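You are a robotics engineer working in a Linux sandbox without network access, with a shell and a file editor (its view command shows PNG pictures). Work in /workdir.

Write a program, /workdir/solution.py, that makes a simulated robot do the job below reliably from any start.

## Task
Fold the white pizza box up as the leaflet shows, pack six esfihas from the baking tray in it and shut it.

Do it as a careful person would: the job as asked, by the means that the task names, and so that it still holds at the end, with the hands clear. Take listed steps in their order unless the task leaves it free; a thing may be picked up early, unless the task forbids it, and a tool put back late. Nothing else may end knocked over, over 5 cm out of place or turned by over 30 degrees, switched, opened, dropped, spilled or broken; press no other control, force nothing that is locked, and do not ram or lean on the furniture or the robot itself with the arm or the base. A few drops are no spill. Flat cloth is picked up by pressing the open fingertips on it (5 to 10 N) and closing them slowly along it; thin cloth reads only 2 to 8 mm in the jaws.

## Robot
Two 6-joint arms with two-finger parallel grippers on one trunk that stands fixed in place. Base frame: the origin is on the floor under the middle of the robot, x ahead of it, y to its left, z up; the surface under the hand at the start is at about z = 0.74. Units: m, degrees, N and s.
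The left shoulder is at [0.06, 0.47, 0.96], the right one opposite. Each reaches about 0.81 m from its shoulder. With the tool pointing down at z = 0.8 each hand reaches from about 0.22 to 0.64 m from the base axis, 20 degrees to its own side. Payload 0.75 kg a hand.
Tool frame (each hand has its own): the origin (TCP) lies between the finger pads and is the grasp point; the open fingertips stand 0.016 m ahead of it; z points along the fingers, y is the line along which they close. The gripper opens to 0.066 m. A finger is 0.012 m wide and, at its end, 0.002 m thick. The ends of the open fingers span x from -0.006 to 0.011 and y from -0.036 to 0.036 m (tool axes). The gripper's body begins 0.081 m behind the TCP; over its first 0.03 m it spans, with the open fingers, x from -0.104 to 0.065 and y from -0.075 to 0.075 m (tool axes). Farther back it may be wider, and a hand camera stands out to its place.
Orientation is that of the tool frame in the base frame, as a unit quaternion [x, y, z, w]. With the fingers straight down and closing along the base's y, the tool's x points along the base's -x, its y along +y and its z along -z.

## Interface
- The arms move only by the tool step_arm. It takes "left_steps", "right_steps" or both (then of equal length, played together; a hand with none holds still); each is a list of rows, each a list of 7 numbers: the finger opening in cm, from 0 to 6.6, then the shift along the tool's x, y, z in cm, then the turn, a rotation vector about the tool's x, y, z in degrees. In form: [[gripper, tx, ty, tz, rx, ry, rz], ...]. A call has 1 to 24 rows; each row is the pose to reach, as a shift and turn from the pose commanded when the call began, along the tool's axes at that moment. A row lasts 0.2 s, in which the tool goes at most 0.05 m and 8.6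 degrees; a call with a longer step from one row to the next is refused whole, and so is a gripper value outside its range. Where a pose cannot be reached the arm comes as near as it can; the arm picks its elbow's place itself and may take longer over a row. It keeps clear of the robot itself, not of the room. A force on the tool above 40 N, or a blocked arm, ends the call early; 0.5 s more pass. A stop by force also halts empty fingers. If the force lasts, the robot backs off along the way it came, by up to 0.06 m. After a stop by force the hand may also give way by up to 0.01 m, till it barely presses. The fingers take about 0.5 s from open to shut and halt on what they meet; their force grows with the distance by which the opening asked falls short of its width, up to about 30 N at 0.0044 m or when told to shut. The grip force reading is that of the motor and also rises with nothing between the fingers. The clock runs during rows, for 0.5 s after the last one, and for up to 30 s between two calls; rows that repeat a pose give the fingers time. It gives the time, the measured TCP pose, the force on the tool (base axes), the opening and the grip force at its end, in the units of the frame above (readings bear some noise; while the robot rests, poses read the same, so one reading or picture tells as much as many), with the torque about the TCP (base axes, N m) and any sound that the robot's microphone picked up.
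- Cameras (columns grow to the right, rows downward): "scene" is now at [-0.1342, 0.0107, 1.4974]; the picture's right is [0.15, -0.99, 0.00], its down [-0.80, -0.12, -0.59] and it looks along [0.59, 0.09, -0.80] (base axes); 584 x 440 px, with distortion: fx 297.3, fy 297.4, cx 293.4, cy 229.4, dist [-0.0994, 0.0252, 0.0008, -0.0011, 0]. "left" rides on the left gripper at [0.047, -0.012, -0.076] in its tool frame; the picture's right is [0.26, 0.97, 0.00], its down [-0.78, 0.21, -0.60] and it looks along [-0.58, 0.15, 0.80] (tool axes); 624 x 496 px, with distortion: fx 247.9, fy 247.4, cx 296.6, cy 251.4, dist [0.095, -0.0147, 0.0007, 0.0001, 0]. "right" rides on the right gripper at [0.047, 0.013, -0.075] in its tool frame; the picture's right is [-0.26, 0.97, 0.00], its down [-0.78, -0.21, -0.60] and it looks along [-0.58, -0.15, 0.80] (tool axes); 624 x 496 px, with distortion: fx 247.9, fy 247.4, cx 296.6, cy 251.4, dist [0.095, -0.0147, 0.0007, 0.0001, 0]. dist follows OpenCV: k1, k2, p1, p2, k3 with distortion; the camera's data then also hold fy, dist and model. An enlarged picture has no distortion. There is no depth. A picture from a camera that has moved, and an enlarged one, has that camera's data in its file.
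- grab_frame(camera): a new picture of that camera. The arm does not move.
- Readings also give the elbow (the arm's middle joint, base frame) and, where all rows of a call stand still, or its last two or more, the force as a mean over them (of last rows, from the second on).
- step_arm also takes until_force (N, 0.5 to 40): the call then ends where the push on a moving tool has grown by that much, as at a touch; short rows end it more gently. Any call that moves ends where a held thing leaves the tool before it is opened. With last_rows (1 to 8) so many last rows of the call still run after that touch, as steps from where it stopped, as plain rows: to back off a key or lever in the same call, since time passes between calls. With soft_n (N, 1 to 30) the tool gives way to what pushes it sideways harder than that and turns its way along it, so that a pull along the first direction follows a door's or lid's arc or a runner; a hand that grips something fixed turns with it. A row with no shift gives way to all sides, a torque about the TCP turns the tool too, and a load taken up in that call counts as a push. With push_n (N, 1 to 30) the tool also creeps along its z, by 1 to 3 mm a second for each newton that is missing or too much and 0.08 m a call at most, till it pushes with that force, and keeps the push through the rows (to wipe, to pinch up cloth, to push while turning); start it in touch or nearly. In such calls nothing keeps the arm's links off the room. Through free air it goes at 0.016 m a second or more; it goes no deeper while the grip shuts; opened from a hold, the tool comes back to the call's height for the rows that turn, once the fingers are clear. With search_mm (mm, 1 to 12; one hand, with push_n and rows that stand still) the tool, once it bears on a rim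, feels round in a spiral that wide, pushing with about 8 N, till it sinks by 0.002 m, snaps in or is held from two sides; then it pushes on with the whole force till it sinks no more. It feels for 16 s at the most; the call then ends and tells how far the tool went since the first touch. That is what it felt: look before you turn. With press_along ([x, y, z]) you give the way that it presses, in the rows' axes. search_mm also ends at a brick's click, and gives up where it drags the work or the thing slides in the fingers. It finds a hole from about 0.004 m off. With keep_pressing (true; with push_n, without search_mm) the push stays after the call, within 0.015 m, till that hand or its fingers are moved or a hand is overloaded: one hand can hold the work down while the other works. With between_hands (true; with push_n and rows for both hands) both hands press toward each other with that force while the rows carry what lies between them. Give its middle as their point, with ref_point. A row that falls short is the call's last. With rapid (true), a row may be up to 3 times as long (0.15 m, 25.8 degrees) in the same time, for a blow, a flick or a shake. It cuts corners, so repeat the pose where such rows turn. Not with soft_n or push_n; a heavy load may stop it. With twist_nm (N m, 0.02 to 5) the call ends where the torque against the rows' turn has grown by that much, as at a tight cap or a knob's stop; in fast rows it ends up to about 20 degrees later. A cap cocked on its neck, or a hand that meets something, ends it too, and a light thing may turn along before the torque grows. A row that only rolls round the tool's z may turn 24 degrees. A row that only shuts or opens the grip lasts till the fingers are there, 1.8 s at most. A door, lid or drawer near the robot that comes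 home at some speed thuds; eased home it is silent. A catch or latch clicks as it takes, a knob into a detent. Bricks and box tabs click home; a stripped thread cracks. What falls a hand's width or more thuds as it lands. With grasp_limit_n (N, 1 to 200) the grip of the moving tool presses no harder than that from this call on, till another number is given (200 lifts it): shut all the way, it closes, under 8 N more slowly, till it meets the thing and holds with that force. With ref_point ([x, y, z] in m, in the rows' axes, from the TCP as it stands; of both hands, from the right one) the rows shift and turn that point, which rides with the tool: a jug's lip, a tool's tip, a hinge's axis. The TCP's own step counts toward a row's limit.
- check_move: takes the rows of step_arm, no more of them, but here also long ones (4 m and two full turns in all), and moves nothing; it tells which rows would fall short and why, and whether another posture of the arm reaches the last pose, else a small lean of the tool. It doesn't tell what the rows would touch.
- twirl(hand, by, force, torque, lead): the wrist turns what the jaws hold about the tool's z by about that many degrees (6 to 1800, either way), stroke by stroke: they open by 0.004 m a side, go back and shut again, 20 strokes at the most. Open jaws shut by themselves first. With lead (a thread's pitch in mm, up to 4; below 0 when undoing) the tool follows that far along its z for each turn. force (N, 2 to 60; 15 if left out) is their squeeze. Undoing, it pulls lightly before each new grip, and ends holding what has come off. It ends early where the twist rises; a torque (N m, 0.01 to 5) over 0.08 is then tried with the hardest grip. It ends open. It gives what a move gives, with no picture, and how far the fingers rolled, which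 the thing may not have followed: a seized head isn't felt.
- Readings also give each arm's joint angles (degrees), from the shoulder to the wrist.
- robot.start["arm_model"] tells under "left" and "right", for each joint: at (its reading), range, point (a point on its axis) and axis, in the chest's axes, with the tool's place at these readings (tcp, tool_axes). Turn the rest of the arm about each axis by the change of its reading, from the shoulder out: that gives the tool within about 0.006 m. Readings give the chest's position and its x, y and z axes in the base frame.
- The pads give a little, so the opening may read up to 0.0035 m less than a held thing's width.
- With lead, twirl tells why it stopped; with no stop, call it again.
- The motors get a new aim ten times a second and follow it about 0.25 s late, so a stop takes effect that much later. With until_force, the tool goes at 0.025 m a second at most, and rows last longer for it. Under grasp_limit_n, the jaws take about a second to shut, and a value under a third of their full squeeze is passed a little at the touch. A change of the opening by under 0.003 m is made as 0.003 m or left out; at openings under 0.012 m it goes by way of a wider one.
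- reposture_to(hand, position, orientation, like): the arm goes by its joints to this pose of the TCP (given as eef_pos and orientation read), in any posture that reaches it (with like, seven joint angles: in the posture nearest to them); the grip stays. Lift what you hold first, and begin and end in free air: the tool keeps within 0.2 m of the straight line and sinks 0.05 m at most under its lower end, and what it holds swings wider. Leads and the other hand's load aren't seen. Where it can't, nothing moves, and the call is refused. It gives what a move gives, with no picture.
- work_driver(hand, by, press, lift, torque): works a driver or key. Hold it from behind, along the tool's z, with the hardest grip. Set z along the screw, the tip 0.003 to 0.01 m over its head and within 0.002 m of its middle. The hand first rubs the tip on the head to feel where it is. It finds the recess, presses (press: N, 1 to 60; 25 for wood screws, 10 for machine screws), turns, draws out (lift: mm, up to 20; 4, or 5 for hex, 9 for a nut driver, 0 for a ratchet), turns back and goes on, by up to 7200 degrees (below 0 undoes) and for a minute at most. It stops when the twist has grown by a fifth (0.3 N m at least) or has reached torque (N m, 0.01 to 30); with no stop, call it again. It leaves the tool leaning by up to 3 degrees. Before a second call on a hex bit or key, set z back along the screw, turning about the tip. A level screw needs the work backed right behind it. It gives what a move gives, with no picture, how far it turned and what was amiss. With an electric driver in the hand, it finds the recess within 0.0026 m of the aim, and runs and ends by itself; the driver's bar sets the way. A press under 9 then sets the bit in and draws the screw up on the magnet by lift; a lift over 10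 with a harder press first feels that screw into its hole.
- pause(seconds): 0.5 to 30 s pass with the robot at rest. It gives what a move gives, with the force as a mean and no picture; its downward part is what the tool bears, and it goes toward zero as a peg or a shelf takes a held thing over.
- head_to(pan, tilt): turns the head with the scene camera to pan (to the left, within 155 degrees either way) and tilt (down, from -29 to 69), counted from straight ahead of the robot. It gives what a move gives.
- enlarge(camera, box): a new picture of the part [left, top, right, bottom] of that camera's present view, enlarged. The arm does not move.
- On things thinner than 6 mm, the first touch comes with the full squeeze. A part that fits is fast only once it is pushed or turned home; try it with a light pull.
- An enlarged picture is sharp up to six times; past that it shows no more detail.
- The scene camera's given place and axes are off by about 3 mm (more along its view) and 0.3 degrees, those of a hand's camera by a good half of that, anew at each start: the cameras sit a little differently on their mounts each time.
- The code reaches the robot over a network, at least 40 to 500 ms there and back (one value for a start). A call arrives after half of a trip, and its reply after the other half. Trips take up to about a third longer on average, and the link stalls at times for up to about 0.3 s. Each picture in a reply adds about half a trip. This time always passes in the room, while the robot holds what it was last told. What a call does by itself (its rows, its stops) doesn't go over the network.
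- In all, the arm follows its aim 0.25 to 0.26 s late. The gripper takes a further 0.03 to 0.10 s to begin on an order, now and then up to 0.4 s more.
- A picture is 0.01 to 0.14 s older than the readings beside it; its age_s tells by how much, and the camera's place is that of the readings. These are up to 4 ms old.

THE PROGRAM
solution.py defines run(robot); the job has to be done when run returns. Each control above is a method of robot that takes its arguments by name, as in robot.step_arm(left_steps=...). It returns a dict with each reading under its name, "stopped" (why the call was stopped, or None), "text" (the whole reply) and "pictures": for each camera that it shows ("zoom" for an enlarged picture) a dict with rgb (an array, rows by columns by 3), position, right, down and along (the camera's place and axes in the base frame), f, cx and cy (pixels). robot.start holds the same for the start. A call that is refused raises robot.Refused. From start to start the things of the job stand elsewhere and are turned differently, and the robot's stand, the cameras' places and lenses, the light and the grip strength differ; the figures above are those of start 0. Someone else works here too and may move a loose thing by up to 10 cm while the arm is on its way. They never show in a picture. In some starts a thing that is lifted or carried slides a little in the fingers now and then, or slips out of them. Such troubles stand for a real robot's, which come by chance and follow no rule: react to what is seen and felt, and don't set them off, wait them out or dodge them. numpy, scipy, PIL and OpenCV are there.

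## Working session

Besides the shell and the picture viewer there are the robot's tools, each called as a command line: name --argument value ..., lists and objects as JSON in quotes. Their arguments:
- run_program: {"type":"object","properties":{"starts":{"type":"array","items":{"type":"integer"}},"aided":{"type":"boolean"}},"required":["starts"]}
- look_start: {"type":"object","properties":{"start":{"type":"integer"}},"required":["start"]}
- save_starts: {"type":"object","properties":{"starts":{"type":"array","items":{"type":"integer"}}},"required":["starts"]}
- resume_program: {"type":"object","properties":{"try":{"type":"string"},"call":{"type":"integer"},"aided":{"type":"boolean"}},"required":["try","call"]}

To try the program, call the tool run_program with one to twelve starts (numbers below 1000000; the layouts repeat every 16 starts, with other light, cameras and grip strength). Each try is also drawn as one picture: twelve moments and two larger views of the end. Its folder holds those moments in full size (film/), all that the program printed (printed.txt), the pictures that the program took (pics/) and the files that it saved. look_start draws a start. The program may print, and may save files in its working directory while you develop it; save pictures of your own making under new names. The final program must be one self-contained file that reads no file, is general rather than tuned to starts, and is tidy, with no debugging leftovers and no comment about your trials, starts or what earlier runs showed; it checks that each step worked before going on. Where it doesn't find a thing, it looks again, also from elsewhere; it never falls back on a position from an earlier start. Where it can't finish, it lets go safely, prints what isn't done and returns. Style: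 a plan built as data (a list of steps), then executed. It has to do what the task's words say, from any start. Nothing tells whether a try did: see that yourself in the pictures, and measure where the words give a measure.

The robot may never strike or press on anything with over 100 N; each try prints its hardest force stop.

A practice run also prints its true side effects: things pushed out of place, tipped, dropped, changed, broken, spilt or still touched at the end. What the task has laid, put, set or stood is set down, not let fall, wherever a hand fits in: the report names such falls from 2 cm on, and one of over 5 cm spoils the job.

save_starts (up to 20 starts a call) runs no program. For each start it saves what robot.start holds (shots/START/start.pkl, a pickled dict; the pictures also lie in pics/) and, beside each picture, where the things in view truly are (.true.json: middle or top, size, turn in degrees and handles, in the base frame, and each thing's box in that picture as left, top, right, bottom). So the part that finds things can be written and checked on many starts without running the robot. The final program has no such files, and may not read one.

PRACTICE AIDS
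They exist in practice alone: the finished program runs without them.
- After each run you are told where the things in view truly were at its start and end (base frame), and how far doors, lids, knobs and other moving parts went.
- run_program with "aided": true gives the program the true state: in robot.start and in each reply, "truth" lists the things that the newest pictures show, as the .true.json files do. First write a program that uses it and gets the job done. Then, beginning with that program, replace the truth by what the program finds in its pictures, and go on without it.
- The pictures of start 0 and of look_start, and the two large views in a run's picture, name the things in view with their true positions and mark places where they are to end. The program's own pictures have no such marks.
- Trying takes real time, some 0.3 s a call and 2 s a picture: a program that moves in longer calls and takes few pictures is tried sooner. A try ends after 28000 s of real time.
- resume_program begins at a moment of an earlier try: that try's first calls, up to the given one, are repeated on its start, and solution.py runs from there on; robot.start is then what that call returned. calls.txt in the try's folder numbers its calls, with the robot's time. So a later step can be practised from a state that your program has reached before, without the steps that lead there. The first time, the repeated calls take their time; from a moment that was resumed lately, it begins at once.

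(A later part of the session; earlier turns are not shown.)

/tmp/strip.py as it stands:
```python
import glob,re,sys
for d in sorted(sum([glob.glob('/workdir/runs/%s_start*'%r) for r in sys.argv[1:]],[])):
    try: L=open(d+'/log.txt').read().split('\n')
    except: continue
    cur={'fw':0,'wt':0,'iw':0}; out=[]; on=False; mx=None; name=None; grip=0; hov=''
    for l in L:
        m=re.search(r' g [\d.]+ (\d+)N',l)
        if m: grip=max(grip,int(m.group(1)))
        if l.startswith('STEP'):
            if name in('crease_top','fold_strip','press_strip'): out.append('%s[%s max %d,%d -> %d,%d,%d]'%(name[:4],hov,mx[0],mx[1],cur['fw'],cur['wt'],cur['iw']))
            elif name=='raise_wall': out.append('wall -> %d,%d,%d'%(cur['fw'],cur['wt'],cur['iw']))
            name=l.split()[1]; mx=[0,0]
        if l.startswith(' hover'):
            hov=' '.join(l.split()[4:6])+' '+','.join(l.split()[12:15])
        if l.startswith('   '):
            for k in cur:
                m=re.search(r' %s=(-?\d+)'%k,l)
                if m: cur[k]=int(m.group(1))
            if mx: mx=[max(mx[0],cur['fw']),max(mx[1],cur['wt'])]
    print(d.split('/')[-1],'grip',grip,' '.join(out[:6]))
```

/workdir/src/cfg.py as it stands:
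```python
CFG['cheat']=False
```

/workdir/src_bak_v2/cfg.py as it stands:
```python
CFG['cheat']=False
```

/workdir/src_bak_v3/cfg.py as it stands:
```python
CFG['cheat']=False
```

run_program --starts '[224,226,227,228,230,232,233,235,236,237,238,239]' --aided true

```text
start 224: the program ran to its end; ended at 1774 s after 1130 calls; force stops 4, the hardest at 40 N; side effects: none; picture: runs/135_start224/film.png
truly, at the start (base frame, m): white pizza box middle [0.394, 0.101, 0.741], turned 17.0 degrees; esfiha middle [0.389, -0.18, 0.753], turned -81.0 degrees; white pizza box inside top [0.394, 0.102, 0.743], turned 17.0 degrees; esfiha middle [0.47, -0.168, 0.753], turned 19.0 degrees; esfiha middle [0.401, -0.261, 0.753], turned -31.0 degrees; esfiha middle [0.563, -0.236, 0.753], turned 169.0 degrees; esfiha middle [0.551, -0.155, 0.753], turned 119.0 degrees; esfiha middle [0.482, -0.249, 0.753], turned 69.0 degrees; baking tray middle [0.476, -0.208, 0.744], turned -81.0 degrees; white pizza box left side middle [0.276, 0.065, 0.741], turned to 0.0 degrees (shut 90.0, open 0.0); white pizza box inner wall middle [0.445, -0.069, 0.741], turned to 0.0 degrees (shut 90.0, open 0.0); white pizza box left front ear middle [0.314, -0.06, 0.741], turned to 0.0 degrees (shut 90.0, open 0.0); white pizza box left back ear middle [0.24, 0.188, 0.741], turned to 0.0 degrees (shut 90.0, open 0.0); white pizza box wall top middle [0.438, -0.046, 0.741], turned to 0.0 degrees (shut 90.0, open 0.0); white pizza box front wall middle [0.431, -0.022, 0.741], turned to -0.0 degrees (shut 90.0, open 0.0); white pizza box back wall middle [0.357, 0.224, 0.741], turned to -0.0 degrees (shut 90.0, open 0.0)
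truly, at the end (base frame, m): white pizza box middle [0.355, 0.028, 0.741], turned -15.0 degrees; esfiha middle [0.4, 0.079, 0.752], turned 145.0 degrees; white pizza box inside top [0.355, 0.03, 0.743], turned -15.0 degrees; esfiha middle [0.329, 0.099, 0.752], turned 47.0 degrees; esfiha middle [0.396, 0.013, 0.752], turned -67.0 degrees; esfiha middle [0.325, 0.037, 0.752], turned -154.0 degrees; esfiha middle [0.372, -0.036, 0.752], turned 96.0 degrees; esfiha middle [0.294, -0.02, 0.752], turned 0.0 degrees
truly, parts that move: white pizza box left side turns from 90 (shut) to 0 (open) degrees: 0 at the start, -0.1 to 144.1 on the way, 89.7 at the end; white pizza box inner wall turns from 90 (shut) to 0 (open) degrees: 0 at the start, 0 to 110.3 on the way, 85.2 at the end; white pizza box left front ear turns from 90 (shut) to 0 (open) degrees: 0 at the start, -15.1 to 147 on the way, 89.5 at the end; white pizza box left back ear turns from 90 (shut) to 0 (open) degrees: 0 at the start, -16.1 to 156.5 on the way, 89.3 at the end; white pizza box wall top turns from 90 (shut) to 0 (open) degrees: 0 at the start, -0.1 to 97.8 on the way, 94 at the end; white pizza box front wall turns from 90 (shut) to 0 (open) degrees: -0 at the start, -0 to 95.2 on the way, 89.4 at the end; white pizza box back wall turns from 90 (shut) to 0 (open) degrees: -0 at the start, -7.5 to 90.6 on the way, 87.2 at the end; white pizza box right side turns from 90 (shut) to 0 (open) degrees: 0 at the start, -0.1 to 139.7 on the way, 90.7 at the end
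done calls 1127 real 2144 ns=90 iw=85 nfe=90 nbe=89 wt=94 fw=89 bw=87 fs=91 f=85 fW=91 l=95 fbe=89 nW=92 ffe=90

start 226: the program ran to its end; ended at 1789 s after 1177 calls; force stops 1, the hardest at 40 N; side effects: none; picture: runs/135_start226/film.png
truly, at the start (base frame, m): white pizza box middle [0.306, 0.135, 0.741], turned -6.0 degrees; esfiha middle [0.418, -0.207, 0.753], turned -166.0 degrees; white pizza box inside top [0.306, 0.136, 0.743], turned -6.0 degrees; esfiha middle [0.33, -0.131, 0.753], turned -16.0 degrees; esfiha middle [0.5, -0.201, 0.753], turned 94.0 degrees; esfiha middle [0.336, -0.213, 0.753], turned -66.0 degrees; esfiha middle [0.494, -0.119, 0.753], turned 144.0 degrees; esfiha middle [0.412, -0.125, 0.753], turned -116.0 degrees; baking tray middle [0.415, -0.166, 0.744], turned 94.0 degrees; white pizza box front wall middle [0.291, 0.007, 0.741], turned to -0.0 degrees (shut 90.0, open 0.0); white pizza box wall top middle [0.288, -0.017, 0.741], turned to 0.0 degrees (shut 90.0, open 0.0); white pizza box inner wall middle [0.286, -0.042, 0.741], turned to 0.0 degrees (shut 90.0, open 0.0); white pizza box left front ear middle [0.169, 0.019, 0.741], turned to 0.0 degrees (shut 90.0, open 0.0); white pizza box left side middle [0.183, 0.149, 0.741], turned to 0.0 degrees (shut 90.0, open 0.0); white pizza box right front ear middle [0.413, -0.009, 0.741], turned to 0.0 degrees (shut 90.0, open 0.0); white pizza box right side middle [0.428, 0.121, 0.741], turned to 0.0 degrees (shut 90.0, open 0.0)
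truly, at the end (base frame, m): white pizza box middle [0.372, 0.071, 0.741], turned -9.0 degrees; esfiha middle [0.416, 0.135, 0.752], turned 163.0 degrees; white pizza box inside top [0.372, 0.073, 0.743], turned -9.0 degrees; esfiha middle [0.34, 0.142, 0.752], turned -103.0 degrees; esfiha middle [0.416, 0.064, 0.752], turned -10.0 degrees; esfiha middle [0.341, 0.079, 0.752], turned 126.0 degrees; esfiha middle [0.397, 0.008, 0.752], turned -147.0 degrees; esfiha middle [0.321, 0.019, 0.752], turned -45.0 degrees
truly, parts that move: white pizza box front wall turns from 90 (shut) to 0 (open) degrees: -0 at the start, -0 to 94.1 on the way, 89.4 at the end; white pizza box wall top turns from 90 (shut) to 0 (open) degrees: 0 at the start, 0 to 97.9 on the way, 93.7 at the end; white pizza box inner wall turns from 90 (shut) to 0 (open) degrees: 0 at the start, 0 to 110.1 on the way, 85.5 at the end; white pizza box left front ear turns from 90 (shut) to 0 (open) degrees: 0 at the start, -7.3 to 147 on the way, 89.6 at the end; white pizza box left side turns from 90 (shut) to 0 (open) degrees: 0 at the start, -0.1 to 139.4 on the way, 91 at the end; white pizza box right front ear turns from 90 (shut) to 0 (open) degrees: 0 at the start, -9 to 144.6 on the way, 89.6 at the end; white pizza box right side turns from 90 (shut) to 0 (open) degrees: 0 at the start, -0.1 to 141 on the way, 90.4 at the end; white pizza box back wall turns from 90 (shut) to 0 (open) degrees: -0 at the start, -0.4 to 90.6 on the way, 87.2 at the end
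done calls 1174 real 2141 fw=89 wt=94 iw=86 nfe=90 ns=91 ffe=90 fs=90 bw=87 f=85 l=95 fW=91 nW=93 fbe=84 nbe=89

start 227: the program ran to its end; ended at 2095 s after 1085 calls; force stops 0; side effects: none; picture: runs/135_start227/film.png
truly, at the start (base frame, m): white pizza box middle [0.367, 0.194, 0.741], turned 2.0 degrees; esfiha middle [0.345, -0.242, 0.753], turned -33.0 degrees; white pizza box inside top [0.367, 0.195, 0.743], turned 2.0 degrees; esfiha middle [0.335, -0.16, 0.753], turned -83.0 degrees; esfiha middle [0.426, -0.232, 0.753], turned 67.0 degrees; esfiha middle [0.498, -0.141, 0.753], turned 117.0 degrees; esfiha middle [0.508, -0.222, 0.753], turned 167.0 degrees; esfiha middle [0.416, -0.151, 0.753], turned 17.0 degrees; baking tray middle [0.421, -0.191, 0.744], turned -83.0 degrees; white pizza box left front ear middle [0.248, 0.059, 0.741], turned to 0.0 degrees (shut 90.0, open 0.0); white pizza box wall top middle [0.372, 0.041, 0.741], turned to 0.0 degrees (shut 90.0, open 0.0); white pizza box inner wall middle [0.373, 0.016, 0.741], turned to 0.0 degrees (shut 90.0, open 0.0); white pizza box front wall middle [0.371, 0.065, 0.741], turned to -0.0 degrees (shut 90.0, open 0.0); white pizza box left side middle [0.244, 0.189, 0.741], turned to 0.0 degrees (shut 90.0, open 0.0); white pizza box right front ear middle [0.494, 0.067, 0.741], turned to 0.0 degrees (shut 90.0, open 0.0); white pizza box right side middle [0.49, 0.198, 0.741], turned to 0.0 degrees (shut 90.0, open 0.0)
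truly, at the end (base frame, m): white pizza box middle [0.33, 0.045, 0.741], turned -7.0 degrees; esfiha middle [0.369, 0.106, 0.752], turned 139.0 degrees; white pizza box inside top [0.33, 0.047, 0.743], turned -7.0 degrees; esfiha middle [0.292, 0.113, 0.752], turned -63.0 degrees; esfiha middle [0.37, 0.041, 0.752], turned 35.0 degrees; esfiha middle [0.293, 0.052, 0.752], turned -157.0 degrees; esfiha middle [0.353, -0.014, 0.752], turned 90.0 degrees; esfiha middle [0.275, -0.006, 0.752], turned -8.0 degrees
truly, parts that move: white pizza box left front ear turns from 90 (shut) to 0 (open) degrees: 0 at the start, -17.7 to 146.9 on the way, 89.6 at the end; white pizza box wall top turns from 90 (shut) to 0 (open) degrees: 0 at the start, 0 to 97.9 on the way, 93.7 at the end; white pizza box inner wall turns from 90 (shut) to 0 (open) degrees: 0 at the start, 0 to 110.1 on the way, 85.4 at the end; white pizza box front wall turns from 90 (shut) to 0 (open) degrees: -0 at the start, -0.4 to 95.6 on the way, 89.4 at the end; white pizza box left side turns from 90 (shut) to 0 (open) degrees: 0 at the start, -0.1 to 145.3 on the way, 89.8 at the end; white pizza box right front ear turns from 90 (shut) to 0 (open) degrees: 0 at the start, -17 to 144.8 on the way, 89.6 at the end; white pizza box right side turns from 90 (shut) to 0 (open) degrees: 0 at the start, -0.1 to 144.7 on the way, 91.4 at the end; white pizza box lid flap turns from 90 (shut) to 0 (open) degrees: 0 at the start, 0 to 107.3 on the way, 84.8 at the end
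done calls 1083 real 2366 nfe=90 wt=94 iw=85 fw=89 ns=90 ffe=90 fs=91 f=85 l=95 fW=93 nW=96 bw=87 fbe=89 nbe=89

start 228: the program ran to its end; ended at 1786 s after 1144 calls; force stops 1, the hardest at 40 N; side effects: none; picture: runs/135_start228/film.png
truly, at the start (base frame, m): white pizza box middle [0.323, 0.258, 0.741], turned 1.0 degrees; esfiha middle [0.312, -0.054, 0.753], turned -141.0 degrees; white pizza box inside top [0.323, 0.26, 0.743], turned 1.0 degrees; esfiha middle [0.281, -0.215, 0.753], turned 59.0 degrees; esfiha middle [0.361, -0.231, 0.753], turned 9.0 degrees; esfiha middle [0.393, -0.07, 0.753], turned 169.0 degrees; esfiha middle [0.377, -0.15, 0.753], turned -91.0 degrees; esfiha middle [0.297, -0.134, 0.753], turned -41.0 degrees; baking tray middle [0.337, -0.142, 0.744], turned 169.0 degrees; white pizza box wall top middle [0.325, 0.105, 0.741], turned to 0.0 degrees (shut 90.0, open 0.0); white pizza box front wall middle [0.325, 0.13, 0.741], turned to -0.0 degrees (shut 90.0, open 0.0); white pizza box inner wall middle [0.325, 0.08, 0.741], turned to 0.0 degrees (shut 90.0, open 0.0); white pizza box right front ear middle [0.448, 0.129, 0.741], turned to 0.0 degrees (shut 90.0, open 0.0); white pizza box right side middle [0.446, 0.26, 0.741], turned to 0.0 degrees (shut 90.0, open 0.0); white pizza box left side middle [0.2, 0.256, 0.741], turned to 0.0 degrees (shut 90.0, open 0.0); white pizza box back wall middle [0.321, 0.386, 0.741], turned to -0.0 degrees (shut 90.0, open 0.0)
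truly, at the end (base frame, m): white pizza box middle [0.373, 0.129, 0.741], turned -9.0 degrees; esfiha middle [0.419, 0.194, 0.752], turned -171.0 degrees; white pizza box inside top [0.373, 0.13, 0.743], turned -9.0 degrees; esfiha middle [0.342, 0.207, 0.752], turned 134.0 degrees; esfiha middle [0.42, 0.132, 0.752], turned -68.0 degrees; esfiha middle [0.348, 0.141, 0.752], turned -76.0 degrees; esfiha middle [0.396, 0.068, 0.752], turned 68.0 degrees; esfiha middle [0.32, 0.076, 0.752], turned 36.0 degrees
truly, parts that move: white pizza box wall top turns from 90 (shut) to 0 (open) degrees: 0 at the start, -0.2 to 96.4 on the way, 94.8 at the end; white pizza box front wall turns from 90 (shut) to 0 (open) degrees: -0 at the start, -0 to 97.8 on the way, 89.4 at the end; white pizza box inner wall turns from 90 (shut) to 0 (open) degrees: 0 at the start, 0 to 110.2 on the way, 84.2 at the end; white pizza box right front ear turns from 90 (shut) to 0 (open) degrees: 0 at the start, -12.4 to 142.5 on the way, 89.6 at the end; white pizza box right side turns from 90 (shut) to 0 (open) degrees: 0 at the start, -0.1 to 142.4 on the way, 90.8 at the end; white pizza box left side turns from 90 (shut) to 0 (open) degrees: 0 at the start, -0.1 to 145 on the way, 90 at the end; white pizza box back wall turns from 90 (shut) to 0 (open) degrees: -0 at the start, -4.8 to 90.6 on the way, 87.2 at the end; white pizza box lid turns from 90 (shut) to 0 (open) degrees: 0 at the start, -2.7 to 94.7 on the way, 94.7 at the end
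done calls 1142 real 2128 wt=95 fw=89 iw=84 ffe=90 fs=91 ns=90 bw=87 l=95 fW=92 f=85 nW=92 fbe=84 nbe=89 nfe=90

start 230: the program ran to its end; ended at 1811 s after 1168 calls; force stops 1, the hardest at 40 N; side effects: none; picture: runs/135_start230/film.png
truly, at the start (base frame, m): white pizza box middle [0.413, 0.142, 0.741], turned 1.0 degrees; esfiha middle [0.474, -0.345, 0.753], turned 1.0 degrees; white pizza box inside top [0.412, 0.144, 0.743], turned 1.0 degrees; esfiha middle [0.397, -0.318, 0.753], turned 51.0 degrees; esfiha middle [0.502, -0.268, 0.753], turned -99.0 degrees; esfiha middle [0.452, -0.163, 0.753], turned -149.0 degrees; esfiha middle [0.424, -0.24, 0.753], turned -49.0 degrees; esfiha middle [0.529, -0.19, 0.753], turned 161.0 degrees; white pizza box left side middle [0.289, 0.14, 0.741], turned to 0.0 degrees (shut 90.0, open 0.0); white pizza box left front ear middle [0.292, 0.01, 0.741], turned to 0.0 degrees (shut 90.0, open 0.0); white pizza box front wall middle [0.415, 0.014, 0.741], turned to -0.0 degrees (shut 90.0, open 0.0); white pizza box wall top middle [0.416, -0.011, 0.741], turned to 0.0 degrees (shut 90.0, open 0.0); white pizza box inner wall middle [0.416, -0.035, 0.741], turned to 0.0 degrees (shut 90.0, open 0.0); white pizza box left back ear middle [0.287, 0.267, 0.741], turned to 0.0 degrees (shut 90.0, open 0.0); white pizza box right side middle [0.536, 0.145, 0.741], turned to 0.0 degrees (shut 90.0, open 0.0); white pizza box right front ear middle [0.538, 0.014, 0.741], turned to 0.0 degrees (shut 90.0, open 0.0)
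truly, at the end (base frame, m): white pizza box middle [0.359, 0.026, 0.741], turned -13.0 degrees; esfiha middle [0.406, 0.081, 0.752], turned -128.0 degrees; white pizza box inside top [0.359, 0.028, 0.743], turned -13.0 degrees; esfiha middle [0.333, 0.099, 0.752], turned -164.0 degrees; esfiha middle [0.405, 0.02, 0.752], turned -24.0 degrees; esfiha middle [0.329, 0.036, 0.752], turned -61.0 degrees; esfiha middle [0.38, -0.036, 0.752], turned 83.0 degrees; esfiha middle [0.302, -0.024, 0.752], turned 47.0 degrees
truly, parts that move: white pizza box left side turns from 90 (shut) to 0 (open) degrees: 0 at the start, -0.1 to 140.2 on the way, 89.7 at the end; white pizza box left front ear turns from 90 (shut) to 0 (open) degrees: 0 at the start, -6.9 to 146.9 on the way, 89.5 at the end; white pizza box front wall turns from 90 (shut) to 0 (open) degrees: -0 at the start, -0 to 96.8 on the way, 89.4 at the end; white pizza box wall top turns from 90 (shut) to 0 (open) degrees: 0 at the start, 0 to 97.9 on the way, 93.7 at the end; white pizza box inner wall turns from 90 (shut) to 0 (open) degrees: 0 at the start, 0 to 110 on the way, 85.5 at the end; white pizza box left back ear turns from 90 (shut) to 0 (open) degrees: 0 at the start, -7.5 to 156.5 on the way, 89.3 at the end; white pizza box right side turns from 90 (shut) to 0 (open) degrees: 0 at the start, -0.1 to 141.4 on the way, 90.4 at the end; white pizza box right front ear turns from 90 (shut) to 0 (open) degrees: 0 at the start, -10.8 to 143.7 on the way, 89.6 at the end
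done calls 1164 real 2180 ns=90 nfe=90 fw=89 wt=94 iw=86 nbe=89 fs=90 ffe=90 f=85 l=95 nW=92 fW=90 bw=87 fbe=89

start 232: the program ran to its end; ended at 1879 s after 1100 calls; force stops 1, the hardest at 40 N; side effects: none; picture: runs/135_start232/film.png
truly, at the start (base frame, m): white pizza box middle [0.404, 0.293, 0.741], turned 18.0 degrees; esfiha middle [0.492, -0.043, 0.753], turned 133.0 degrees; white pizza box inside top [0.403, 0.294, 0.743], turned 18.0 degrees; esfiha middle [0.524, -0.119, 0.753], turned -177.0 degrees; esfiha middle [0.448, -0.151, 0.753], turned 83.0 degrees; esfiha middle [0.341, -0.107, 0.753], turned -67.0 degrees; esfiha middle [0.417, -0.075, 0.753], turned 33.0 degrees; esfiha middle [0.373, -0.182, 0.753], turned -17.0 degrees; white pizza box left front ear middle [0.328, 0.13, 0.741], turned to 0.0 degrees (shut 90.0, open 0.0); white pizza box left side middle [0.287, 0.254, 0.741], turned to 0.0 degrees (shut 90.0, open 0.0); white pizza box front wall middle [0.444, 0.171, 0.741], turned to -0.0 degrees (shut 90.0, open 0.0); white pizza box wall top middle [0.452, 0.147, 0.741], turned to 0.0 degrees (shut 90.0, open 0.0); white pizza box inner wall middle [0.46, 0.124, 0.741], turned to 0.0 degrees (shut 90.0, open 0.0); baking tray middle [0.433, -0.113, 0.744], turned -67.0 degrees; white pizza box right front ear middle [0.562, 0.208, 0.741], turned to 0.0 degrees (shut 90.0, open 0.0); white pizza box left back ear middle [0.247, 0.375, 0.741], turned to 0.0 degrees (shut 90.0, open 0.0)
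truly, at the end (base frame, m): white pizza box middle [0.364, 0.131, 0.741], turned -9.0 degrees; esfiha middle [0.408, 0.194, 0.752], turned -96.0 degrees; white pizza box inside top [0.365, 0.133, 0.743], turned -9.0 degrees; esfiha middle [0.332, 0.202, 0.752], turned -4.0 degrees; esfiha middle [0.411, 0.133, 0.752], turned 148.0 degrees; esfiha middle [0.335, 0.145, 0.752], turned -153.0 degrees; esfiha middle [0.387, 0.069, 0.752], turned 104.0 degrees; esfiha middle [0.312, 0.082, 0.752], turned 7.0 degrees
truly, parts that move: white pizza box left front ear turns from 90 (shut) to 0 (open) degrees: 0 at the start, -18.4 to 146 on the way, 89.5 at the end; white pizza box left side turns from 90 (shut) to 0 (open) degrees: 0 at the start, -0.1 to 144.7 on the way, 89.6 at the end; white pizza box front wall turns from 90 (shut) to 0 (open) degrees: -0 at the start, -0 to 94.5 on the way, 89.3 at the end; white pizza box wall top turns from 90 (shut) to 0 (open) degrees: 0 at the start, 0 to 98 on the way, 92.8 at the end; white pizza box inner wall turns from 90 (shut) to 0 (open) degrees: 0 at the start, 0 to 109.1 on the way, 86.3 at the end; white pizza box right front ear turns from 90 (shut) to 0 (open) degrees: 0 at the start, -6.7 to 139.7 on the way, 89.6 at the end; white pizza box left back ear turns from 90 (shut) to 0 (open) degrees: 0 at the start, -20 to 155.1 on the way, 89.3 at the end; white pizza box lid turns from 90 (shut) to 0 (open) degrees: 0 at the start, -2.8 to 94.7 on the way, 94.7 at the end
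done calls 1097 real 2202 nfe=90 ns=90 fw=89 wt=93 iw=86 ffe=90 nbe=89 l=95 fW=92 f=85 bw=87 nW=94 fbe=84 fs=91

start 233: the program ran to its end; ended at 1664 s after 1077 calls; force stops 1, the hardest at 40 N; side effects: none; picture: runs/135_start233/film.png
truly, at the start (base frame, m): white pizza box middle [0.346, 0.139, 0.741], turned 24.0 degrees; esfiha middle [0.461, -0.22, 0.753], turned -56.0 degrees; white pizza box inside top [0.345, 0.14, 0.743], turned 24.0 degrees; esfiha middle [0.522, -0.121, 0.753], turned -106.0 degrees; esfiha middle [0.541, -0.201, 0.753], turned -156.0 degrees; esfiha middle [0.621, -0.182, 0.753], turned 104.0 degrees; esfiha middle [0.442, -0.141, 0.753], turned -6.0 degrees; esfiha middle [0.601, -0.102, 0.753], turned 154.0 degrees; white pizza box front wall middle [0.399, 0.022, 0.741], turned to -0.0 degrees (shut 90.0, open 0.0); white pizza box wall top middle [0.409, -0.001, 0.741], turned to 0.0 degrees (shut 90.0, open 0.0); white pizza box left side middle [0.234, 0.088, 0.741], turned to 0.0 degrees (shut 90.0, open 0.0); white pizza box left front ear middle [0.287, -0.03, 0.741], turned to 0.0 degrees (shut 90.0, open 0.0); white pizza box inner wall middle [0.419, -0.023, 0.741], turned to 0.0 degrees (shut 90.0, open 0.0); white pizza box right side middle [0.458, 0.189, 0.741], turned to 0.0 degrees (shut 90.0, open 0.0); white pizza box right front ear middle [0.512, 0.07, 0.741], turned to 0.0 degrees (shut 90.0, open 0.0); white pizza box back wall middle [0.294, 0.256, 0.741], turned to -0.0 degrees (shut 90.0, open 0.0)
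truly, at the end (base frame, m): white pizza box middle [0.346, 0.037, 0.741], turned -5.0 degrees; esfiha middle [0.385, 0.099, 0.752], turned -179.0 degrees; white pizza box inside top [0.346, 0.039, 0.743], turned -5.0 degrees; esfiha middle [0.308, 0.103, 0.752], turned -72.0 degrees; esfiha middle [0.392, 0.037, 0.752], turned 11.0 degrees; esfiha middle [0.316, 0.046, 0.752], turned 142.0 degrees; esfiha middle [0.372, -0.024, 0.752], turned -129.0 degrees; esfiha middle [0.297, -0.016, 0.752], turned -24.0 degrees
truly, parts that move: white pizza box front wall turns from 90 (shut) to 0 (open) degrees: -0 at the start, -0.3 to 95 on the way, 89.4 at the end; white pizza box wall top turns from 90 (shut) to 0 (open) degrees: 0 at the start, -0.1 to 97.9 on the way, 93.8 at the end; white pizza box left side turns from 90 (shut) to 0 (open) degrees: 0 at the start, -0.1 to 141.8 on the way, 91.1 at the end; white pizza box left front ear turns from 90 (shut) to 0 (open) degrees: 0 at the start, -11.3 to 147.2 on the way, 89.6 at the end; white pizza box inner wall turns from 90 (shut) to 0 (open) degrees: 0 at the start, 0 to 110.1 on the way, 85.3 at the end; white pizza box right side turns from 90 (shut) to 0 (open) degrees: 0 at the start, -0.1 to 139.4 on the way, 89.8 at the end; white pizza box right front ear turns from 90 (shut) to 0 (open) degrees: 0 at the start, -6.9 to 144.1 on the way, 89.5 at the end; white pizza box back wall turns from 90 (shut) to 0 (open) degrees: -0 at the start, -10.8 to 90.6 on the way, 87.2 at the end
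done calls 1073 real 1959 fw=89 wt=94 ns=91 nfe=90 iw=85 fs=90 ffe=90 bw=87 fW=90 f=85 l=95 fbe=84 nbe=89 nW=92

start 235: the program ran to its end; ended at 1886 s after 964 calls; force stops 0; side effects: none; picture: runs/135_start235/film.png
truly, at the start (base frame, m): white pizza box middle [0.372, 0.282, 0.741], turned 9.0 degrees; esfiha middle [0.408, -0.184, 0.753], turned 60.0 degrees; white pizza box inside top [0.372, 0.283, 0.743], turned 9.0 degrees; esfiha middle [0.379, -0.022, 0.753], turned -100.0 degrees; esfiha middle [0.327, -0.198, 0.753], turned 10.0 degrees; esfiha middle [0.313, -0.118, 0.753], turned 110.0 degrees; esfiha middle [0.299, -0.037, 0.753], turned -150.0 degrees; esfiha middle [0.394, -0.103, 0.753], turned 160.0 degrees; baking tray middle [0.353, -0.11, 0.744], turned 10.0 degrees; white pizza box left front ear middle [0.271, 0.134, 0.741], turned to 0.0 degrees (shut 90.0, open 0.0); white pizza box wall top middle [0.396, 0.13, 0.741], turned to 0.0 degrees (shut 90.0, open 0.0); white pizza box front wall middle [0.392, 0.155, 0.741], turned to -0.0 degrees (shut 90.0, open 0.0); white pizza box inner wall middle [0.4, 0.106, 0.741], turned to 0.0 degrees (shut 90.0, open 0.0); white pizza box left side middle [0.251, 0.263, 0.741], turned to 0.0 degrees (shut 90.0, open 0.0); white pizza box right front ear middle [0.514, 0.172, 0.741], turned to 0.0 degrees (shut 90.0, open 0.0); white pizza box left back ear middle [0.231, 0.389, 0.741], turned to 0.0 degrees (shut 90.0, open 0.0)
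truly, at the end (base frame, m): white pizza box middle [0.346, 0.162, 0.741], turned -6.0 degrees; esfiha middle [0.383, 0.223, 0.752], turned -135.0 degrees; white pizza box inside top [0.346, 0.164, 0.743], turned -6.0 degrees; esfiha middle [0.309, 0.23, 0.752], turned -176.0 degrees; esfiha middle [0.391, 0.166, 0.752], turned 128.0 degrees; esfiha middle [0.316, 0.175, 0.752], turned 85.0 degrees; esfiha middle [0.373, 0.103, 0.752], turned 83.0 degrees; esfiha middle [0.295, 0.11, 0.752], turned 36.0 degrees
truly, parts that move: white pizza box left front ear turns from 90 (shut) to 0 (open) degrees: 0 at the start, -23.2 to 144 on the way, 89.5 at the end; white pizza box wall top turns from 90 (shut) to 0 (open) degrees: 0 at the start, -0.2 to 97.7 on the way, 93.7 at the end; white pizza box front wall turns from 90 (shut) to 0 (open) degrees: -0 at the start, -0.6 to 95.6 on the way, 89.4 at the end; white pizza box inner wall turns from 90 (shut) to 0 (open) degrees: 0 at the start, 0 to 109.8 on the way, 85.5 at the end; white pizza box left side turns from 90 (shut) to 0 (open) degrees: 0 at the start, -0.1 to 147.1 on the way, 89.7 at the end; white pizza box right front ear turns from 90 (shut) to 0 (open) degrees: 0 at the start, -12.3 to 140.4 on the way, 89.5 at the end; white pizza box left back ear turns from 90 (shut) to 0 (open) degrees: 0 at the start, -23 to 156 on the way, 89.3 at the end; white pizza box lid turns from 90 (shut) to 0 (open) degrees: 0 at the start, -2.6 to 94.6 on the way, 94.6 at the end
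done calls 960 real 2090 nfe=90 wt=94 fw=89 iw=86 ns=90 ffe=90 nbe=89 l=95 fW=95 f=85 bw=87 nW=95 fbe=89 fs=90

start 236: the program ran to its end; ended at 2059 s after 1095 calls; force stops 0; side effects: none; picture: runs/135_start236/film.png
truly, at the start (base frame, m): white pizza box middle [0.394, 0.186, 0.741], turned 6.0 degrees; esfiha middle [0.449, -0.221, 0.753], turned -120.0 degrees; white pizza box inside top [0.394, 0.188, 0.743], turned 6.0 degrees; esfiha middle [0.502, -0.158, 0.753], turned 140.0 degrees; esfiha middle [0.396, -0.283, 0.753], turned -20.0 degrees; esfiha middle [0.334, -0.23, 0.753], turned 30.0 degrees; esfiha middle [0.387, -0.168, 0.753], turned -70.0 degrees; esfiha middle [0.44, -0.105, 0.753], turned -170.0 degrees; baking tray middle [0.418, -0.194, 0.744], turned 140.0 degrees; white pizza box front wall middle [0.407, 0.058, 0.741], turned to -0.0 degrees (shut 90.0, open 0.0); white pizza box left side middle [0.271, 0.173, 0.741], turned to 0.0 degrees (shut 90.0, open 0.0); white pizza box left front ear middle [0.285, 0.044, 0.741], turned to 0.0 degrees (shut 90.0, open 0.0); white pizza box wall top middle [0.409, 0.034, 0.741], turned to 0.0 degrees (shut 90.0, open 0.0); white pizza box inner wall middle [0.412, 0.009, 0.741], turned to 0.0 degrees (shut 90.0, open 0.0); white pizza box right front ear middle [0.529, 0.069, 0.741], turned to 0.0 degrees (shut 90.0, open 0.0); white pizza box right side middle [0.516, 0.199, 0.741], turned to 0.0 degrees (shut 90.0, open 0.0)
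truly, at the end (base frame, m): white pizza box middle [0.346, 0.076, 0.741], turned -10.0 degrees; esfiha middle [0.391, 0.136, 0.752], turned -154.0 degrees; white pizza box inside top [0.346, 0.078, 0.743], turned -10.0 degrees; esfiha middle [0.311, 0.147, 0.752], turned 162.0 degrees; esfiha middle [0.395, 0.07, 0.752], turned -56.0 degrees; esfiha middle [0.318, 0.084, 0.752], turned -89.0 degrees; esfiha middle [0.371, 0.016, 0.752], turned 45.0 degrees; esfiha middle [0.295, 0.025, 0.752], turned 13.0 degrees
truly, parts that move: white pizza box front wall turns from 90 (shut) to 0 (open) degrees: -0 at the start, -0 to 96.6 on the way, 89.4 at the end; white pizza box left side turns from 90 (shut) to 0 (open) degrees: 0 at the start, -0.1 to 142.8 on the way, 90 at the end; white pizza box left front ear turns from 90 (shut) to 0 (open) degrees: 0 at the start, -12 to 148.3 on the way, 89.5 at the end; white pizza box wall top turns from 90 (shut) to 0 (open) degrees: 0 at the start, -0.1 to 97.9 on the way, 93.9 at the end; white pizza box inner wall turns from 90 (shut) to 0 (open) degrees: 0 at the start, 0 to 109.8 on the way, 85.2 at the end; white pizza box right front ear turns from 90 (shut) to 0 (open) degrees: 0 at the start, -8.3 to 142.4 on the way, 89.5 at the end; white pizza box right side turns from 90 (shut) to 0 (open) degrees: 0 at the start, -0.1 to 140.9 on the way, 89.7 at the end; white pizza box back wall turns from 90 (shut) to 0 (open) degrees: -0 at the start, -6.2 to 90.7 on the way, 87.2 at the end
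done calls 1093 real 2384 fw=89 ns=90 nfe=90 wt=94 iw=85 ffe=90 fs=90 bw=87 f=85 l=95 fW=94 nW=95 fbe=89 nbe=89

start 237: the program ran to its end; ended at 2049 s after 1171 calls; force stops 0; side effects: none; picture: runs/135_start237/film.png
truly, at the start (base frame, m): white pizza box middle [0.417, 0.166, 0.741], turned 18.0 degrees; esfiha middle [0.422, -0.139, 0.753], turned -148.0 degrees; white pizza box inside top [0.417, 0.168, 0.743], turned 18.0 degrees; esfiha middle [0.311, -0.173, 0.753], turned -98.0 degrees; esfiha middle [0.456, -0.25, 0.753], turned 62.0 degrees; esfiha middle [0.384, -0.211, 0.753], turned 162.0 degrees; esfiha middle [0.494, -0.177, 0.753], turned 112.0 degrees; esfiha middle [0.35, -0.1, 0.753], turned -48.0 degrees; baking tray middle [0.403, -0.175, 0.744], turned 62.0 degrees; white pizza box left side middle [0.3, 0.129, 0.741], turned to 0.0 degrees (shut 90.0, open 0.0); white pizza box left front ear middle [0.34, 0.005, 0.741], turned to 0.0 degrees (shut 90.0, open 0.0); white pizza box front wall middle [0.456, 0.044, 0.741], turned to -0.0 degrees (shut 90.0, open 0.0); white pizza box left back ear middle [0.261, 0.25, 0.741], turned to 0.0 degrees (shut 90.0, open 0.0); white pizza box wall top middle [0.464, 0.02, 0.741], turned to 0.0 degrees (shut 90.0, open 0.0); white pizza box inner wall middle [0.471, -0.003, 0.741], turned to 0.0 degrees (shut 90.0, open 0.0); white pizza box back wall middle [0.378, 0.288, 0.741], turned to -0.0 degrees (shut 90.0, open 0.0)
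truly, at the end (base frame, m): white pizza box middle [0.369, 0.077, 0.741], turned -14.0 degrees; esfiha middle [0.417, 0.13, 0.752], turned -42.0 degrees; white pizza box inside top [0.369, 0.079, 0.743], turned -14.0 degrees; esfiha middle [0.341, 0.146, 0.752], turned -129.0 degrees; esfiha middle [0.417, 0.07, 0.752], turned 137.0 degrees; esfiha middle [0.344, 0.093, 0.752], turned -82.0 degrees; esfiha middle [0.389, 0.015, 0.752], turned -176.0 degrees; esfiha middle [0.317, 0.032, 0.752], turned 91.0 degrees
truly, parts that move: white pizza box left side turns from 90 (shut) to 0 (open) degrees: 0 at the start, -0.1 to 147.4 on the way, 89.8 at the end; white pizza box left front ear turns from 90 (shut) to 0 (open) degrees: 0 at the start, -24.3 to 147.6 on the way, 89.5 at the end; white pizza box front wall turns from 90 (shut) to 0 (open) degrees: -0 at the start, -0 to 96.8 on the way, 89.4 at the end; white pizza box left back ear turns from 90 (shut) to 0 (open) degrees: 0 at the start, -25.2 to 155.5 on the way, 89.3 at the end; white pizza box wall top turns from 90 (shut) to 0 (open) degrees: 0 at the start, 0 to 97.9 on the way, 93.9 at the end; white pizza box inner wall turns from 90 (shut) to 0 (open) degrees: 0 at the start, 0 to 110.1 on the way, 85.3 at the end; white pizza box back wall turns from 90 (shut) to 0 (open) degrees: -0 at the start, -0.6 to 90.6 on the way, 87.2 at the end; white pizza box lid flap turns from 90 (shut) to 0 (open) degrees: 0 at the start, 0 to 107.2 on the way, 84.8 at the end
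done calls 1169 real 2365 ns=90 nfe=90 fw=89 nbe=89 wt=94 iw=85 bw=87 f=85 fW=94 l=95 nW=94 fbe=84 fs=90 ffe=90

start 238: the program ran to its end; ended at 1720 s after 1140 calls; force stops 1, the hardest at 40 N; side effects: none; picture: runs/135_start238/film.png
truly, at the start (base frame, m): white pizza box middle [0.425, 0.347, 0.741], turned -17.0 degrees; esfiha middle [0.369, -0.063, 0.753], turned 24.0 degrees; white pizza box inside top [0.425, 0.348, 0.743], turned -17.0 degrees; esfiha middle [0.29, -0.083, 0.753], turned -76.0 degrees; esfiha middle [0.449, -0.043, 0.753], turned 124.0 degrees; esfiha middle [0.31, -0.163, 0.753], turned -26.0 degrees; esfiha middle [0.469, -0.123, 0.753], turned 174.0 degrees; esfiha middle [0.389, -0.143, 0.753], turned 74.0 degrees; white pizza box wall top middle [0.381, 0.2, 0.741], turned to 0.0 degrees (shut 90.0, open 0.0); white pizza box front wall middle [0.388, 0.224, 0.741], turned to -0.0 degrees (shut 90.0, open 0.0); white pizza box inner wall middle [0.374, 0.176, 0.741], turned to 0.0 degrees (shut 90.0, open 0.0); white pizza box left front ear middle [0.27, 0.257, 0.741], turned to 0.0 degrees (shut 90.0, open 0.0); white pizza box right front ear middle [0.505, 0.187, 0.741], turned to 0.0 degrees (shut 90.0, open 0.0); baking tray middle [0.379, -0.103, 0.744], turned -76.0 degrees; white pizza box left side middle [0.306, 0.382, 0.741], turned to 0.0 degrees (shut 90.0, open 0.0); white pizza box right side middle [0.543, 0.312, 0.741], turned to 0.0 degrees (shut 90.0, open 0.0)
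truly, at the end (base frame, m): white pizza box middle [0.339, 0.137, 0.741], turned -10.0 degrees; esfiha middle [0.384, 0.199, 0.752], turned -11.0 degrees; white pizza box inside top [0.34, 0.139, 0.743], turned -10.0 degrees; esfiha middle [0.309, 0.212, 0.752], turned -102.0 degrees; esfiha middle [0.387, 0.138, 0.752], turned 86.0 degrees; esfiha middle [0.311, 0.15, 0.752], turned -162.0 degrees; esfiha middle [0.363, 0.076, 0.752], turned 92.0 degrees; esfiha middle [0.288, 0.088, 0.752], turned -8.0 degrees
truly, parts that move: white pizza box wall top turns from 90 (shut) to 0 (open) degrees: 0 at the start, -0.1 to 97.9 on the way, 93.8 at the end; white pizza box front wall turns from 90 (shut) to 0 (open) degrees: -0 at the start, -0 to 95.7 on the way, 89.4 at the end; white pizza box inner wall turns from 90 (shut) to 0 (open) degrees: 0 at the start, 0 to 110 on the way, 85.4 at the end; white pizza box left front ear turns from 90 (shut) to 0 (open) degrees: 0 at the start, -19.1 to 146.6 on the way, 89.6 at the end; white pizza box right front ear turns from 90 (shut) to 0 (open) degrees: 0 at the start, -18.9 to 141.7 on the way, 89.5 at the end; white pizza box left side turns from 90 (shut) to 0 (open) degrees: 0 at the start, -0.1 to 145.8 on the way, 91.3 at the end; white pizza box right side turns from 90 (shut) to 0 (open) degrees: 0 at the start, -0.1 to 144.6 on the way, 90.1 at the end; white pizza box back wall turns from 90 (shut) to 0 (open) degrees: -0 at the start, -1 to 90.6 on the way, 87.2 at the end
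done calls 1138 real 2066 wt=94 fw=89 iw=85 nfe=90 ffe=90 ns=91 fs=90 bw=87 nbe=89 nW=92 l=95 f=85 fbe=89 fW=89

start 239: the program ran to its end; ended at 1913 s after 998 calls; force stops 0; side effects: none; picture: runs/135_start239/film.png
truly, at the start (base frame, m): white pizza box middle [0.407, 0.169, 0.741], turned 22.0 degrees; esfiha middle [0.391, -0.329, 0.753], turned 33.0 degrees; white pizza box inside top [0.407, 0.17, 0.743], turned 22.0 degrees; esfiha middle [0.313, -0.305, 0.753], turned -17.0 degrees; esfiha middle [0.337, -0.226, 0.753], turned 83.0 degrees; esfiha middle [0.44, -0.172, 0.753], turned -127.0 degrees; esfiha middle [0.416, -0.251, 0.753], turned 133.0 degrees; esfiha middle [0.362, -0.148, 0.753], turned -177.0 degrees; white pizza box left front ear middle [0.344, 0.001, 0.741], turned to 0.0 degrees (shut 90.0, open 0.0); white pizza box front wall middle [0.456, 0.05, 0.741], turned to -0.0 degrees (shut 90.0, open 0.0); white pizza box left side middle [0.293, 0.122, 0.741], turned to 0.0 degrees (shut 90.0, open 0.0); white pizza box wall top middle [0.466, 0.027, 0.741], turned to 0.0 degrees (shut 90.0, open 0.0); white pizza box inner wall middle [0.475, 0.005, 0.741], turned to 0.0 degrees (shut 90.0, open 0.0); white pizza box right front ear middle [0.571, 0.095, 0.741], turned to 0.0 degrees (shut 90.0, open 0.0); white pizza box left back ear middle [0.245, 0.24, 0.741], turned to 0.0 degrees (shut 90.0, open 0.0); baking tray middle [0.377, -0.238, 0.744], turned -17.0 degrees
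truly, at the end (base frame, m): white pizza box middle [0.337, 0.029, 0.741], turned -6.0 degrees; esfiha middle [0.376, 0.091, 0.752], turned -164.0 degrees; white pizza box inside top [0.337, 0.031, 0.743], turned -6.0 degrees; esfiha middle [0.299, 0.096, 0.752], turned -98.0 degrees; esfiha middle [0.381, 0.027, 0.752], turned 98.0 degrees; esfiha middle [0.304, 0.036, 0.752], turned 168.0 degrees; esfiha middle [0.363, -0.033, 0.752], turned 5.0 degrees; esfiha middle [0.287, -0.025, 0.752], turned 73.0 degrees
truly, parts that move: white pizza box left front ear turns from 90 (shut) to 0 (open) degrees: 0 at the start, -20.8 to 146.9 on the way, 89.6 at the end; white pizza box front wall turns from 90 (shut) to 0 (open) degrees: -0 at the start, -0 to 96.1 on the way, 89.4 at the end; white pizza box left side turns from 90 (shut) to 0 (open) degrees: 0 at the start, -0.1 to 145.9 on the way, 89.8 at the end; white pizza box wall top turns from 90 (shut) to 0 (open) degrees: 0 at the start, 0 to 97 on the way, 94.1 at the end; white pizza box inner wall turns from 90 (shut) to 0 (open) degrees: 0 at the start, 0 to 109.7 on the way, 85 at the end; white pizza box right front ear turns from 90 (shut) to 0 (open) degrees: 0 at the start, -13.7 to 142.3 on the way, 89.6 at the end; white pizza box left back ear turns from 90 (shut) to 0 (open) degrees: 0 at the start, -21.9 to 156 on the way, 82.5 at the end; white pizza box lid flap turns from 90 (shut) to 0 (open) degrees: 0 at the start, 0 to 106.7 on the way, 84.7 at the end
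done calls 996 real 2165 nfe=90 fw=89 ns=90 wt=94 iw=85 ffe=90 nbe=82 f=85 fW=93 l=95 fbe=89 bw=87 fs=91 nW=94
```

```bash
cd /workdir/runs; cp ../clean_v1.py ../solution.py; python3 /tmp/strip.py 135 | cut -c1-200; grep -h "trying again" 135_start*/log.txt| cut -c1-70 | sort | uniq -c | sort -rn; for s in 135_start*; do grep -B3 "passed its limit" $s/log.txt | grep -v "^trying" | grep -v "^--" | cut -c1-135 | sed "s/^/${s: -3}/"; done
```

```text
135_start224 grip 34 wall -> 48,3,3 crea[-1 +1 359,424,0 max 94,61 -> 46,29,3] fold[-1 +1 360,427,0 max 91,98 -> 91,80,99] pres[+1 +1 356,441,0 max 91,91 -> 89,91,88]
135_start226 grip 33 wall -> 45,3,3 crea[-1 +1 334,426,1 max 94,61 -> 45,30,3] fold[-1 +1 331,431,2 max 91,98 -> 91,80,99] pres[+1 +1 330,447,1 max 91,91 -> 89,91,88]
135_start227 grip 34 wall -> 48,3,2 crea[-1 +1 373,399,2 max 94,62 -> 45,31,2] fold[-1 +1 371,402,2 max 91,97 -> 91,80,99] pres[+1 +1 370,419,2 max 91,91 -> 89,91,88]
135_start228 grip 34 wall -> 47,3,2 crea[-1 +1 383,546,4 max 98,58 -> 47,27,2] fold[-1 +1 381,548,5 max 90,96 -> 90,80,99] pres[+1 +1 377,562,5 max 90,91 -> 90,91,88]
135_start230 grip 31 wall -> 47,5,3 crea[-1 +1 351,423,2 max 95,58 -> 46,28,3] fold[-1 +1 348,426,2 max 90,98 -> 90,81,98] pres[+1 +1 345,444,2 max 90,91 -> 90,91,88]
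135_start232 grip 24 wall -> 47,5,4 crea[-1 +1 345,422,2 max 94,59 -> 46,28,4] fold[-1 +1 343,425,2 max 91,98 -> 91,80,99] pres[+1 +1 341,439,2 max 91,91 -> 89,91,88]
135_start233 grip 29 wall -> 47,3,3 crea[-1 +1 346,422,1 max 94,61 -> 47,30,3] fold[-1 +1 345,425,0 max 91,98 -> 89,80,99] pres[+1 +1 342,437,-0 max 89,89 -> 89,89,90]
135_start235 grip 33 wall -> 48,3,3 crea[-1 +1 383,396,7 max 94,62 -> 46,30,3] fold[-1 +1 381,399,7 max 91,97 -> 91,80,99] pres[+1 +1 380,413,7 max 91,92 -> 89,92,87]
135_start236 grip 34 wall -> 48,3,3 crea[-1 +1 367,402,-3 max 94,60 -> 45,30,3] fold[-1 +1 365,404,-3 max 91,98 -> 91,80,99] pres[+1 +1 363,419,-2 max 91,91 -> 89,91,88]
135_start237 grip 34 wall -> 48,3,3 crea[-1 +1 345,423,1 max 95,60 -> 46,30,3] fold[-1 +1 342,427,2 max 91,98 -> 91,80,99] pres[+1 +1 339,445,2 max 91,91 -> 89,91,88]
135_start238 grip 34 wall -> 47,5,4 crea[-1 +1 425,385,-5 max 94,61 -> 45,29,4] fold[-1 +1 421,388,-5 max 91,98 -> 91,80,99] pres[+1 +1 417,404,-4 max 91,90 -> 89,90,89]
135_start239 grip 34 wall -> 48,1,2 crea[-1 +1 357,439,1 max 95,62 -> 47,30,2] fold[-1 +1 357,441,1 max 91,97 -> 91,80,99] pres[+1 +1 357,458,1 max 91,92 -> 89,92,88]
     10 trying again: stopped in row 7 (left hand): the force on the tool pass
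      4 trying again: the esfiha has moved
224   289 draw_over l @ -90 47 4 e 1 -0 1 F -1 2 26 g 65.5 0N  box 448 157 -4  
224   290 draw_over l @ -85 47 9 e 0 -0 0 F -5 4 21 g 54.2 0N ns=84 box 446 157 -4  
224   291 draw_over l @ -79 46 15 e 1 -1 0 F -10 6 25 g 48.8 0N ns=103 box 446 157 -4  
224   292 draw_over l @ -72 46 19 e 1 -1 0 F 7 -4 3 g 41.8 0N ns=118 nbe=2 box 447 157 -4  ['stopped in row 7 (left hand): the force on th
224   309 draw_over l @ -93 46 4 e -0 -0 1 F -5 3 24 g 65.5 0N  box 466 156 -2  
224   310 draw_over l @ -87 46 9 e -0 -0 0 F -8 5 24 g 54.2 0N ns=81 box 464 156 -2  
224   311 draw_over l @ -81 46 16 e 1 -0 -0 F -9 5 24 g 48.3 0N ns=101 box 464 156 -2  
224   312 draw_over l @ -73 45 18 e 1 -2 -1 F 7 -4 4 g 40.3 0N ns=118 nbe=1 box 464 156 -2  ['stopped in row 7 (left hand): the force on t
224   343 draw_over l @ -89 44 4 e 1 -2 1 F -2 1 19 g 65.8 0N  box 421 162 5  
224   344 draw_over l @ -85 43 9 e -0 -2 1 F -5 2 23 g 54.5 0N ns=84 box 419 163 5  
224   345 draw_over l @ -79 43 15 e 1 -2 -0 F -8 5 27 g 48.8 0N ns=103 box 419 163 5  
224   346 draw_over l @ -72 43 18 e 0 -2 -0 F 5 -3 1 g 40.5 0N ns=120 nbe=1 box 419 163 5  ['stopped in row 7 (left hand): the force on th
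224   366 draw_over l @ -92 46 4 e -1 -0 1 F -3 1 23 g 65.8 0N  box 441 163 5  
224   367 draw_over l @ -85 46 9 e -1 -0 1 F -7 4 24 g 54.0 0N ns=83 box 438 163 5  
224   368 draw_over l @ -79 45 15 e -0 -1 -0 F -10 5 25 g 48.3 0N ns=102 box 438 163 5  
224   369 draw_over l @ -73 45 19 e -0 -2 -0 F 5 -2 3 g 40.8 0N ns=119 nbe=1 box 439 163 5  ['stopped in row 7 (left hand): the force on t
226   157 draw_over l @ 91 44 5 e 1 -0 1 F 1 1 23 g 65.6 0N  box 288 141 -7  
226   158 draw_over l @ 85 44 9 e 0 0 0 F 6 -7 11 g 54.3 0N fs=82 box 289 141 -7  
226   159 draw_over l @ 80 45 16 e 0 1 0 F 5 -3 14 g 48.6 0N fs=100 box 289 141 -7  
226   160 draw_over l @ 74 45 18 e 0 1 -1 F 0 0 2 g 40.8 0N fs=116 fbe=2 box 288 141 -7  ['stopped in row 7 (left hand): the force on the 
228   200 draw_over l @ 89 -45 4 e -0 0 1 F 2 0 24 g 65.5 0N  box 299 271 -2  
228   201 draw_over l @ 82 -45 9 e -1 1 1 F 6 -4 12 g 52.5 0N fs=85 box 300 271 -2  
228   202 draw_over l @ 77 -45 15 e -1 1 0 F 3 -2 14 g 47.0 0N fs=104 box 300 271 -2  
228   203 draw_over l @ 73 -45 17 e 1 1 -1 F -0 0 1 g 39.5 1N ffe=1 fs=118 fbe=2 box 299 271 -2  ['stopped in row 7 (left hand): the force
230   214 draw_over l @ 87 0 4 e -1 1 1 F -5 4 24 g 65.9 0N  box 409 133 19  
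230   215 draw_over l @ 81 1 10 e -1 1 1 F 8 -6 13 g 56.0 0N fs=85 box 411 133 19  
230   216 draw_over l @ 76 1 17 e -2 1 0 F 4 -4 14 g 50.7 0N fs=102 box 410 133 19  
230   217 draw_over l @ 70 0 18 e -0 0 -1 F -0 0 3 g 40.3 1N fs=121 fbe=1 box 410 133 19  ['stopped in row 7 (left hand): the force on the
232   154 draw_over l @ 91 -2 5 e 1 0 1 F 8 -2 25 g 65.5 0N  box 431 220 29  
232   155 draw_over l @ 84 -1 10 e -0 0 1 F 8 -4 12 g 52.6 0N fs=86 box 432 220 29  
232   156 draw_over l @ 78 -1 16 e -1 1 0 F 4 -3 13 g 47.2 0N fs=104 box 432 220 29  
232   157 draw_over l @ 73 -1 17 e 2 0 -2 F -1 1 3 g 39.0 0N fbe=1 fs=119 box 432 220 29  ['stopped in row 7 (left hand): the force on the
233   301 draw_over l @ -89 46 4 e 1 1 1 F -5 8 26 g 65.8 0N  box 407 143 30  
233   302 draw_over l @ -83 46 9 e 1 1 1 F -5 6 22 g 53.8 0N ns=84 box 405 142 30  
233   303 draw_over l @ -77 45 15 e 1 -0 0 F -6 6 22 g 48.5 0N ns=102 box 405 142 30  
233   304 draw_over l @ -72 44 19 e 0 -2 0 F 4 -2 3 g 41.4 1N ns=118 nbe=2 box 407 142 30  ['stopped in row 7 (left hand): the force on th
238   405 draw_over l @ -90 0 4 e 0 -1 1 F -8 -1 26 g 65.3 0N  box 427 438 -35  
238   406 draw_over l @ -84 -0 10 e 0 0 1 F -11 1 26 g 53.5 0N ns=84 box 426 440 -35  
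238   407 draw_over l @ -78 0 16 e 1 0 0 F -10 2 25 g 47.9 0N ns=103 box 426 440 -35  
238   408 draw_over l @ -71 -0 19 e 1 0 0 F 4 -1 4 g 40.6 0N ns=119 nbe=1 box 426 440 -35  ['stopped in row 7 (left hand): the force on th
```

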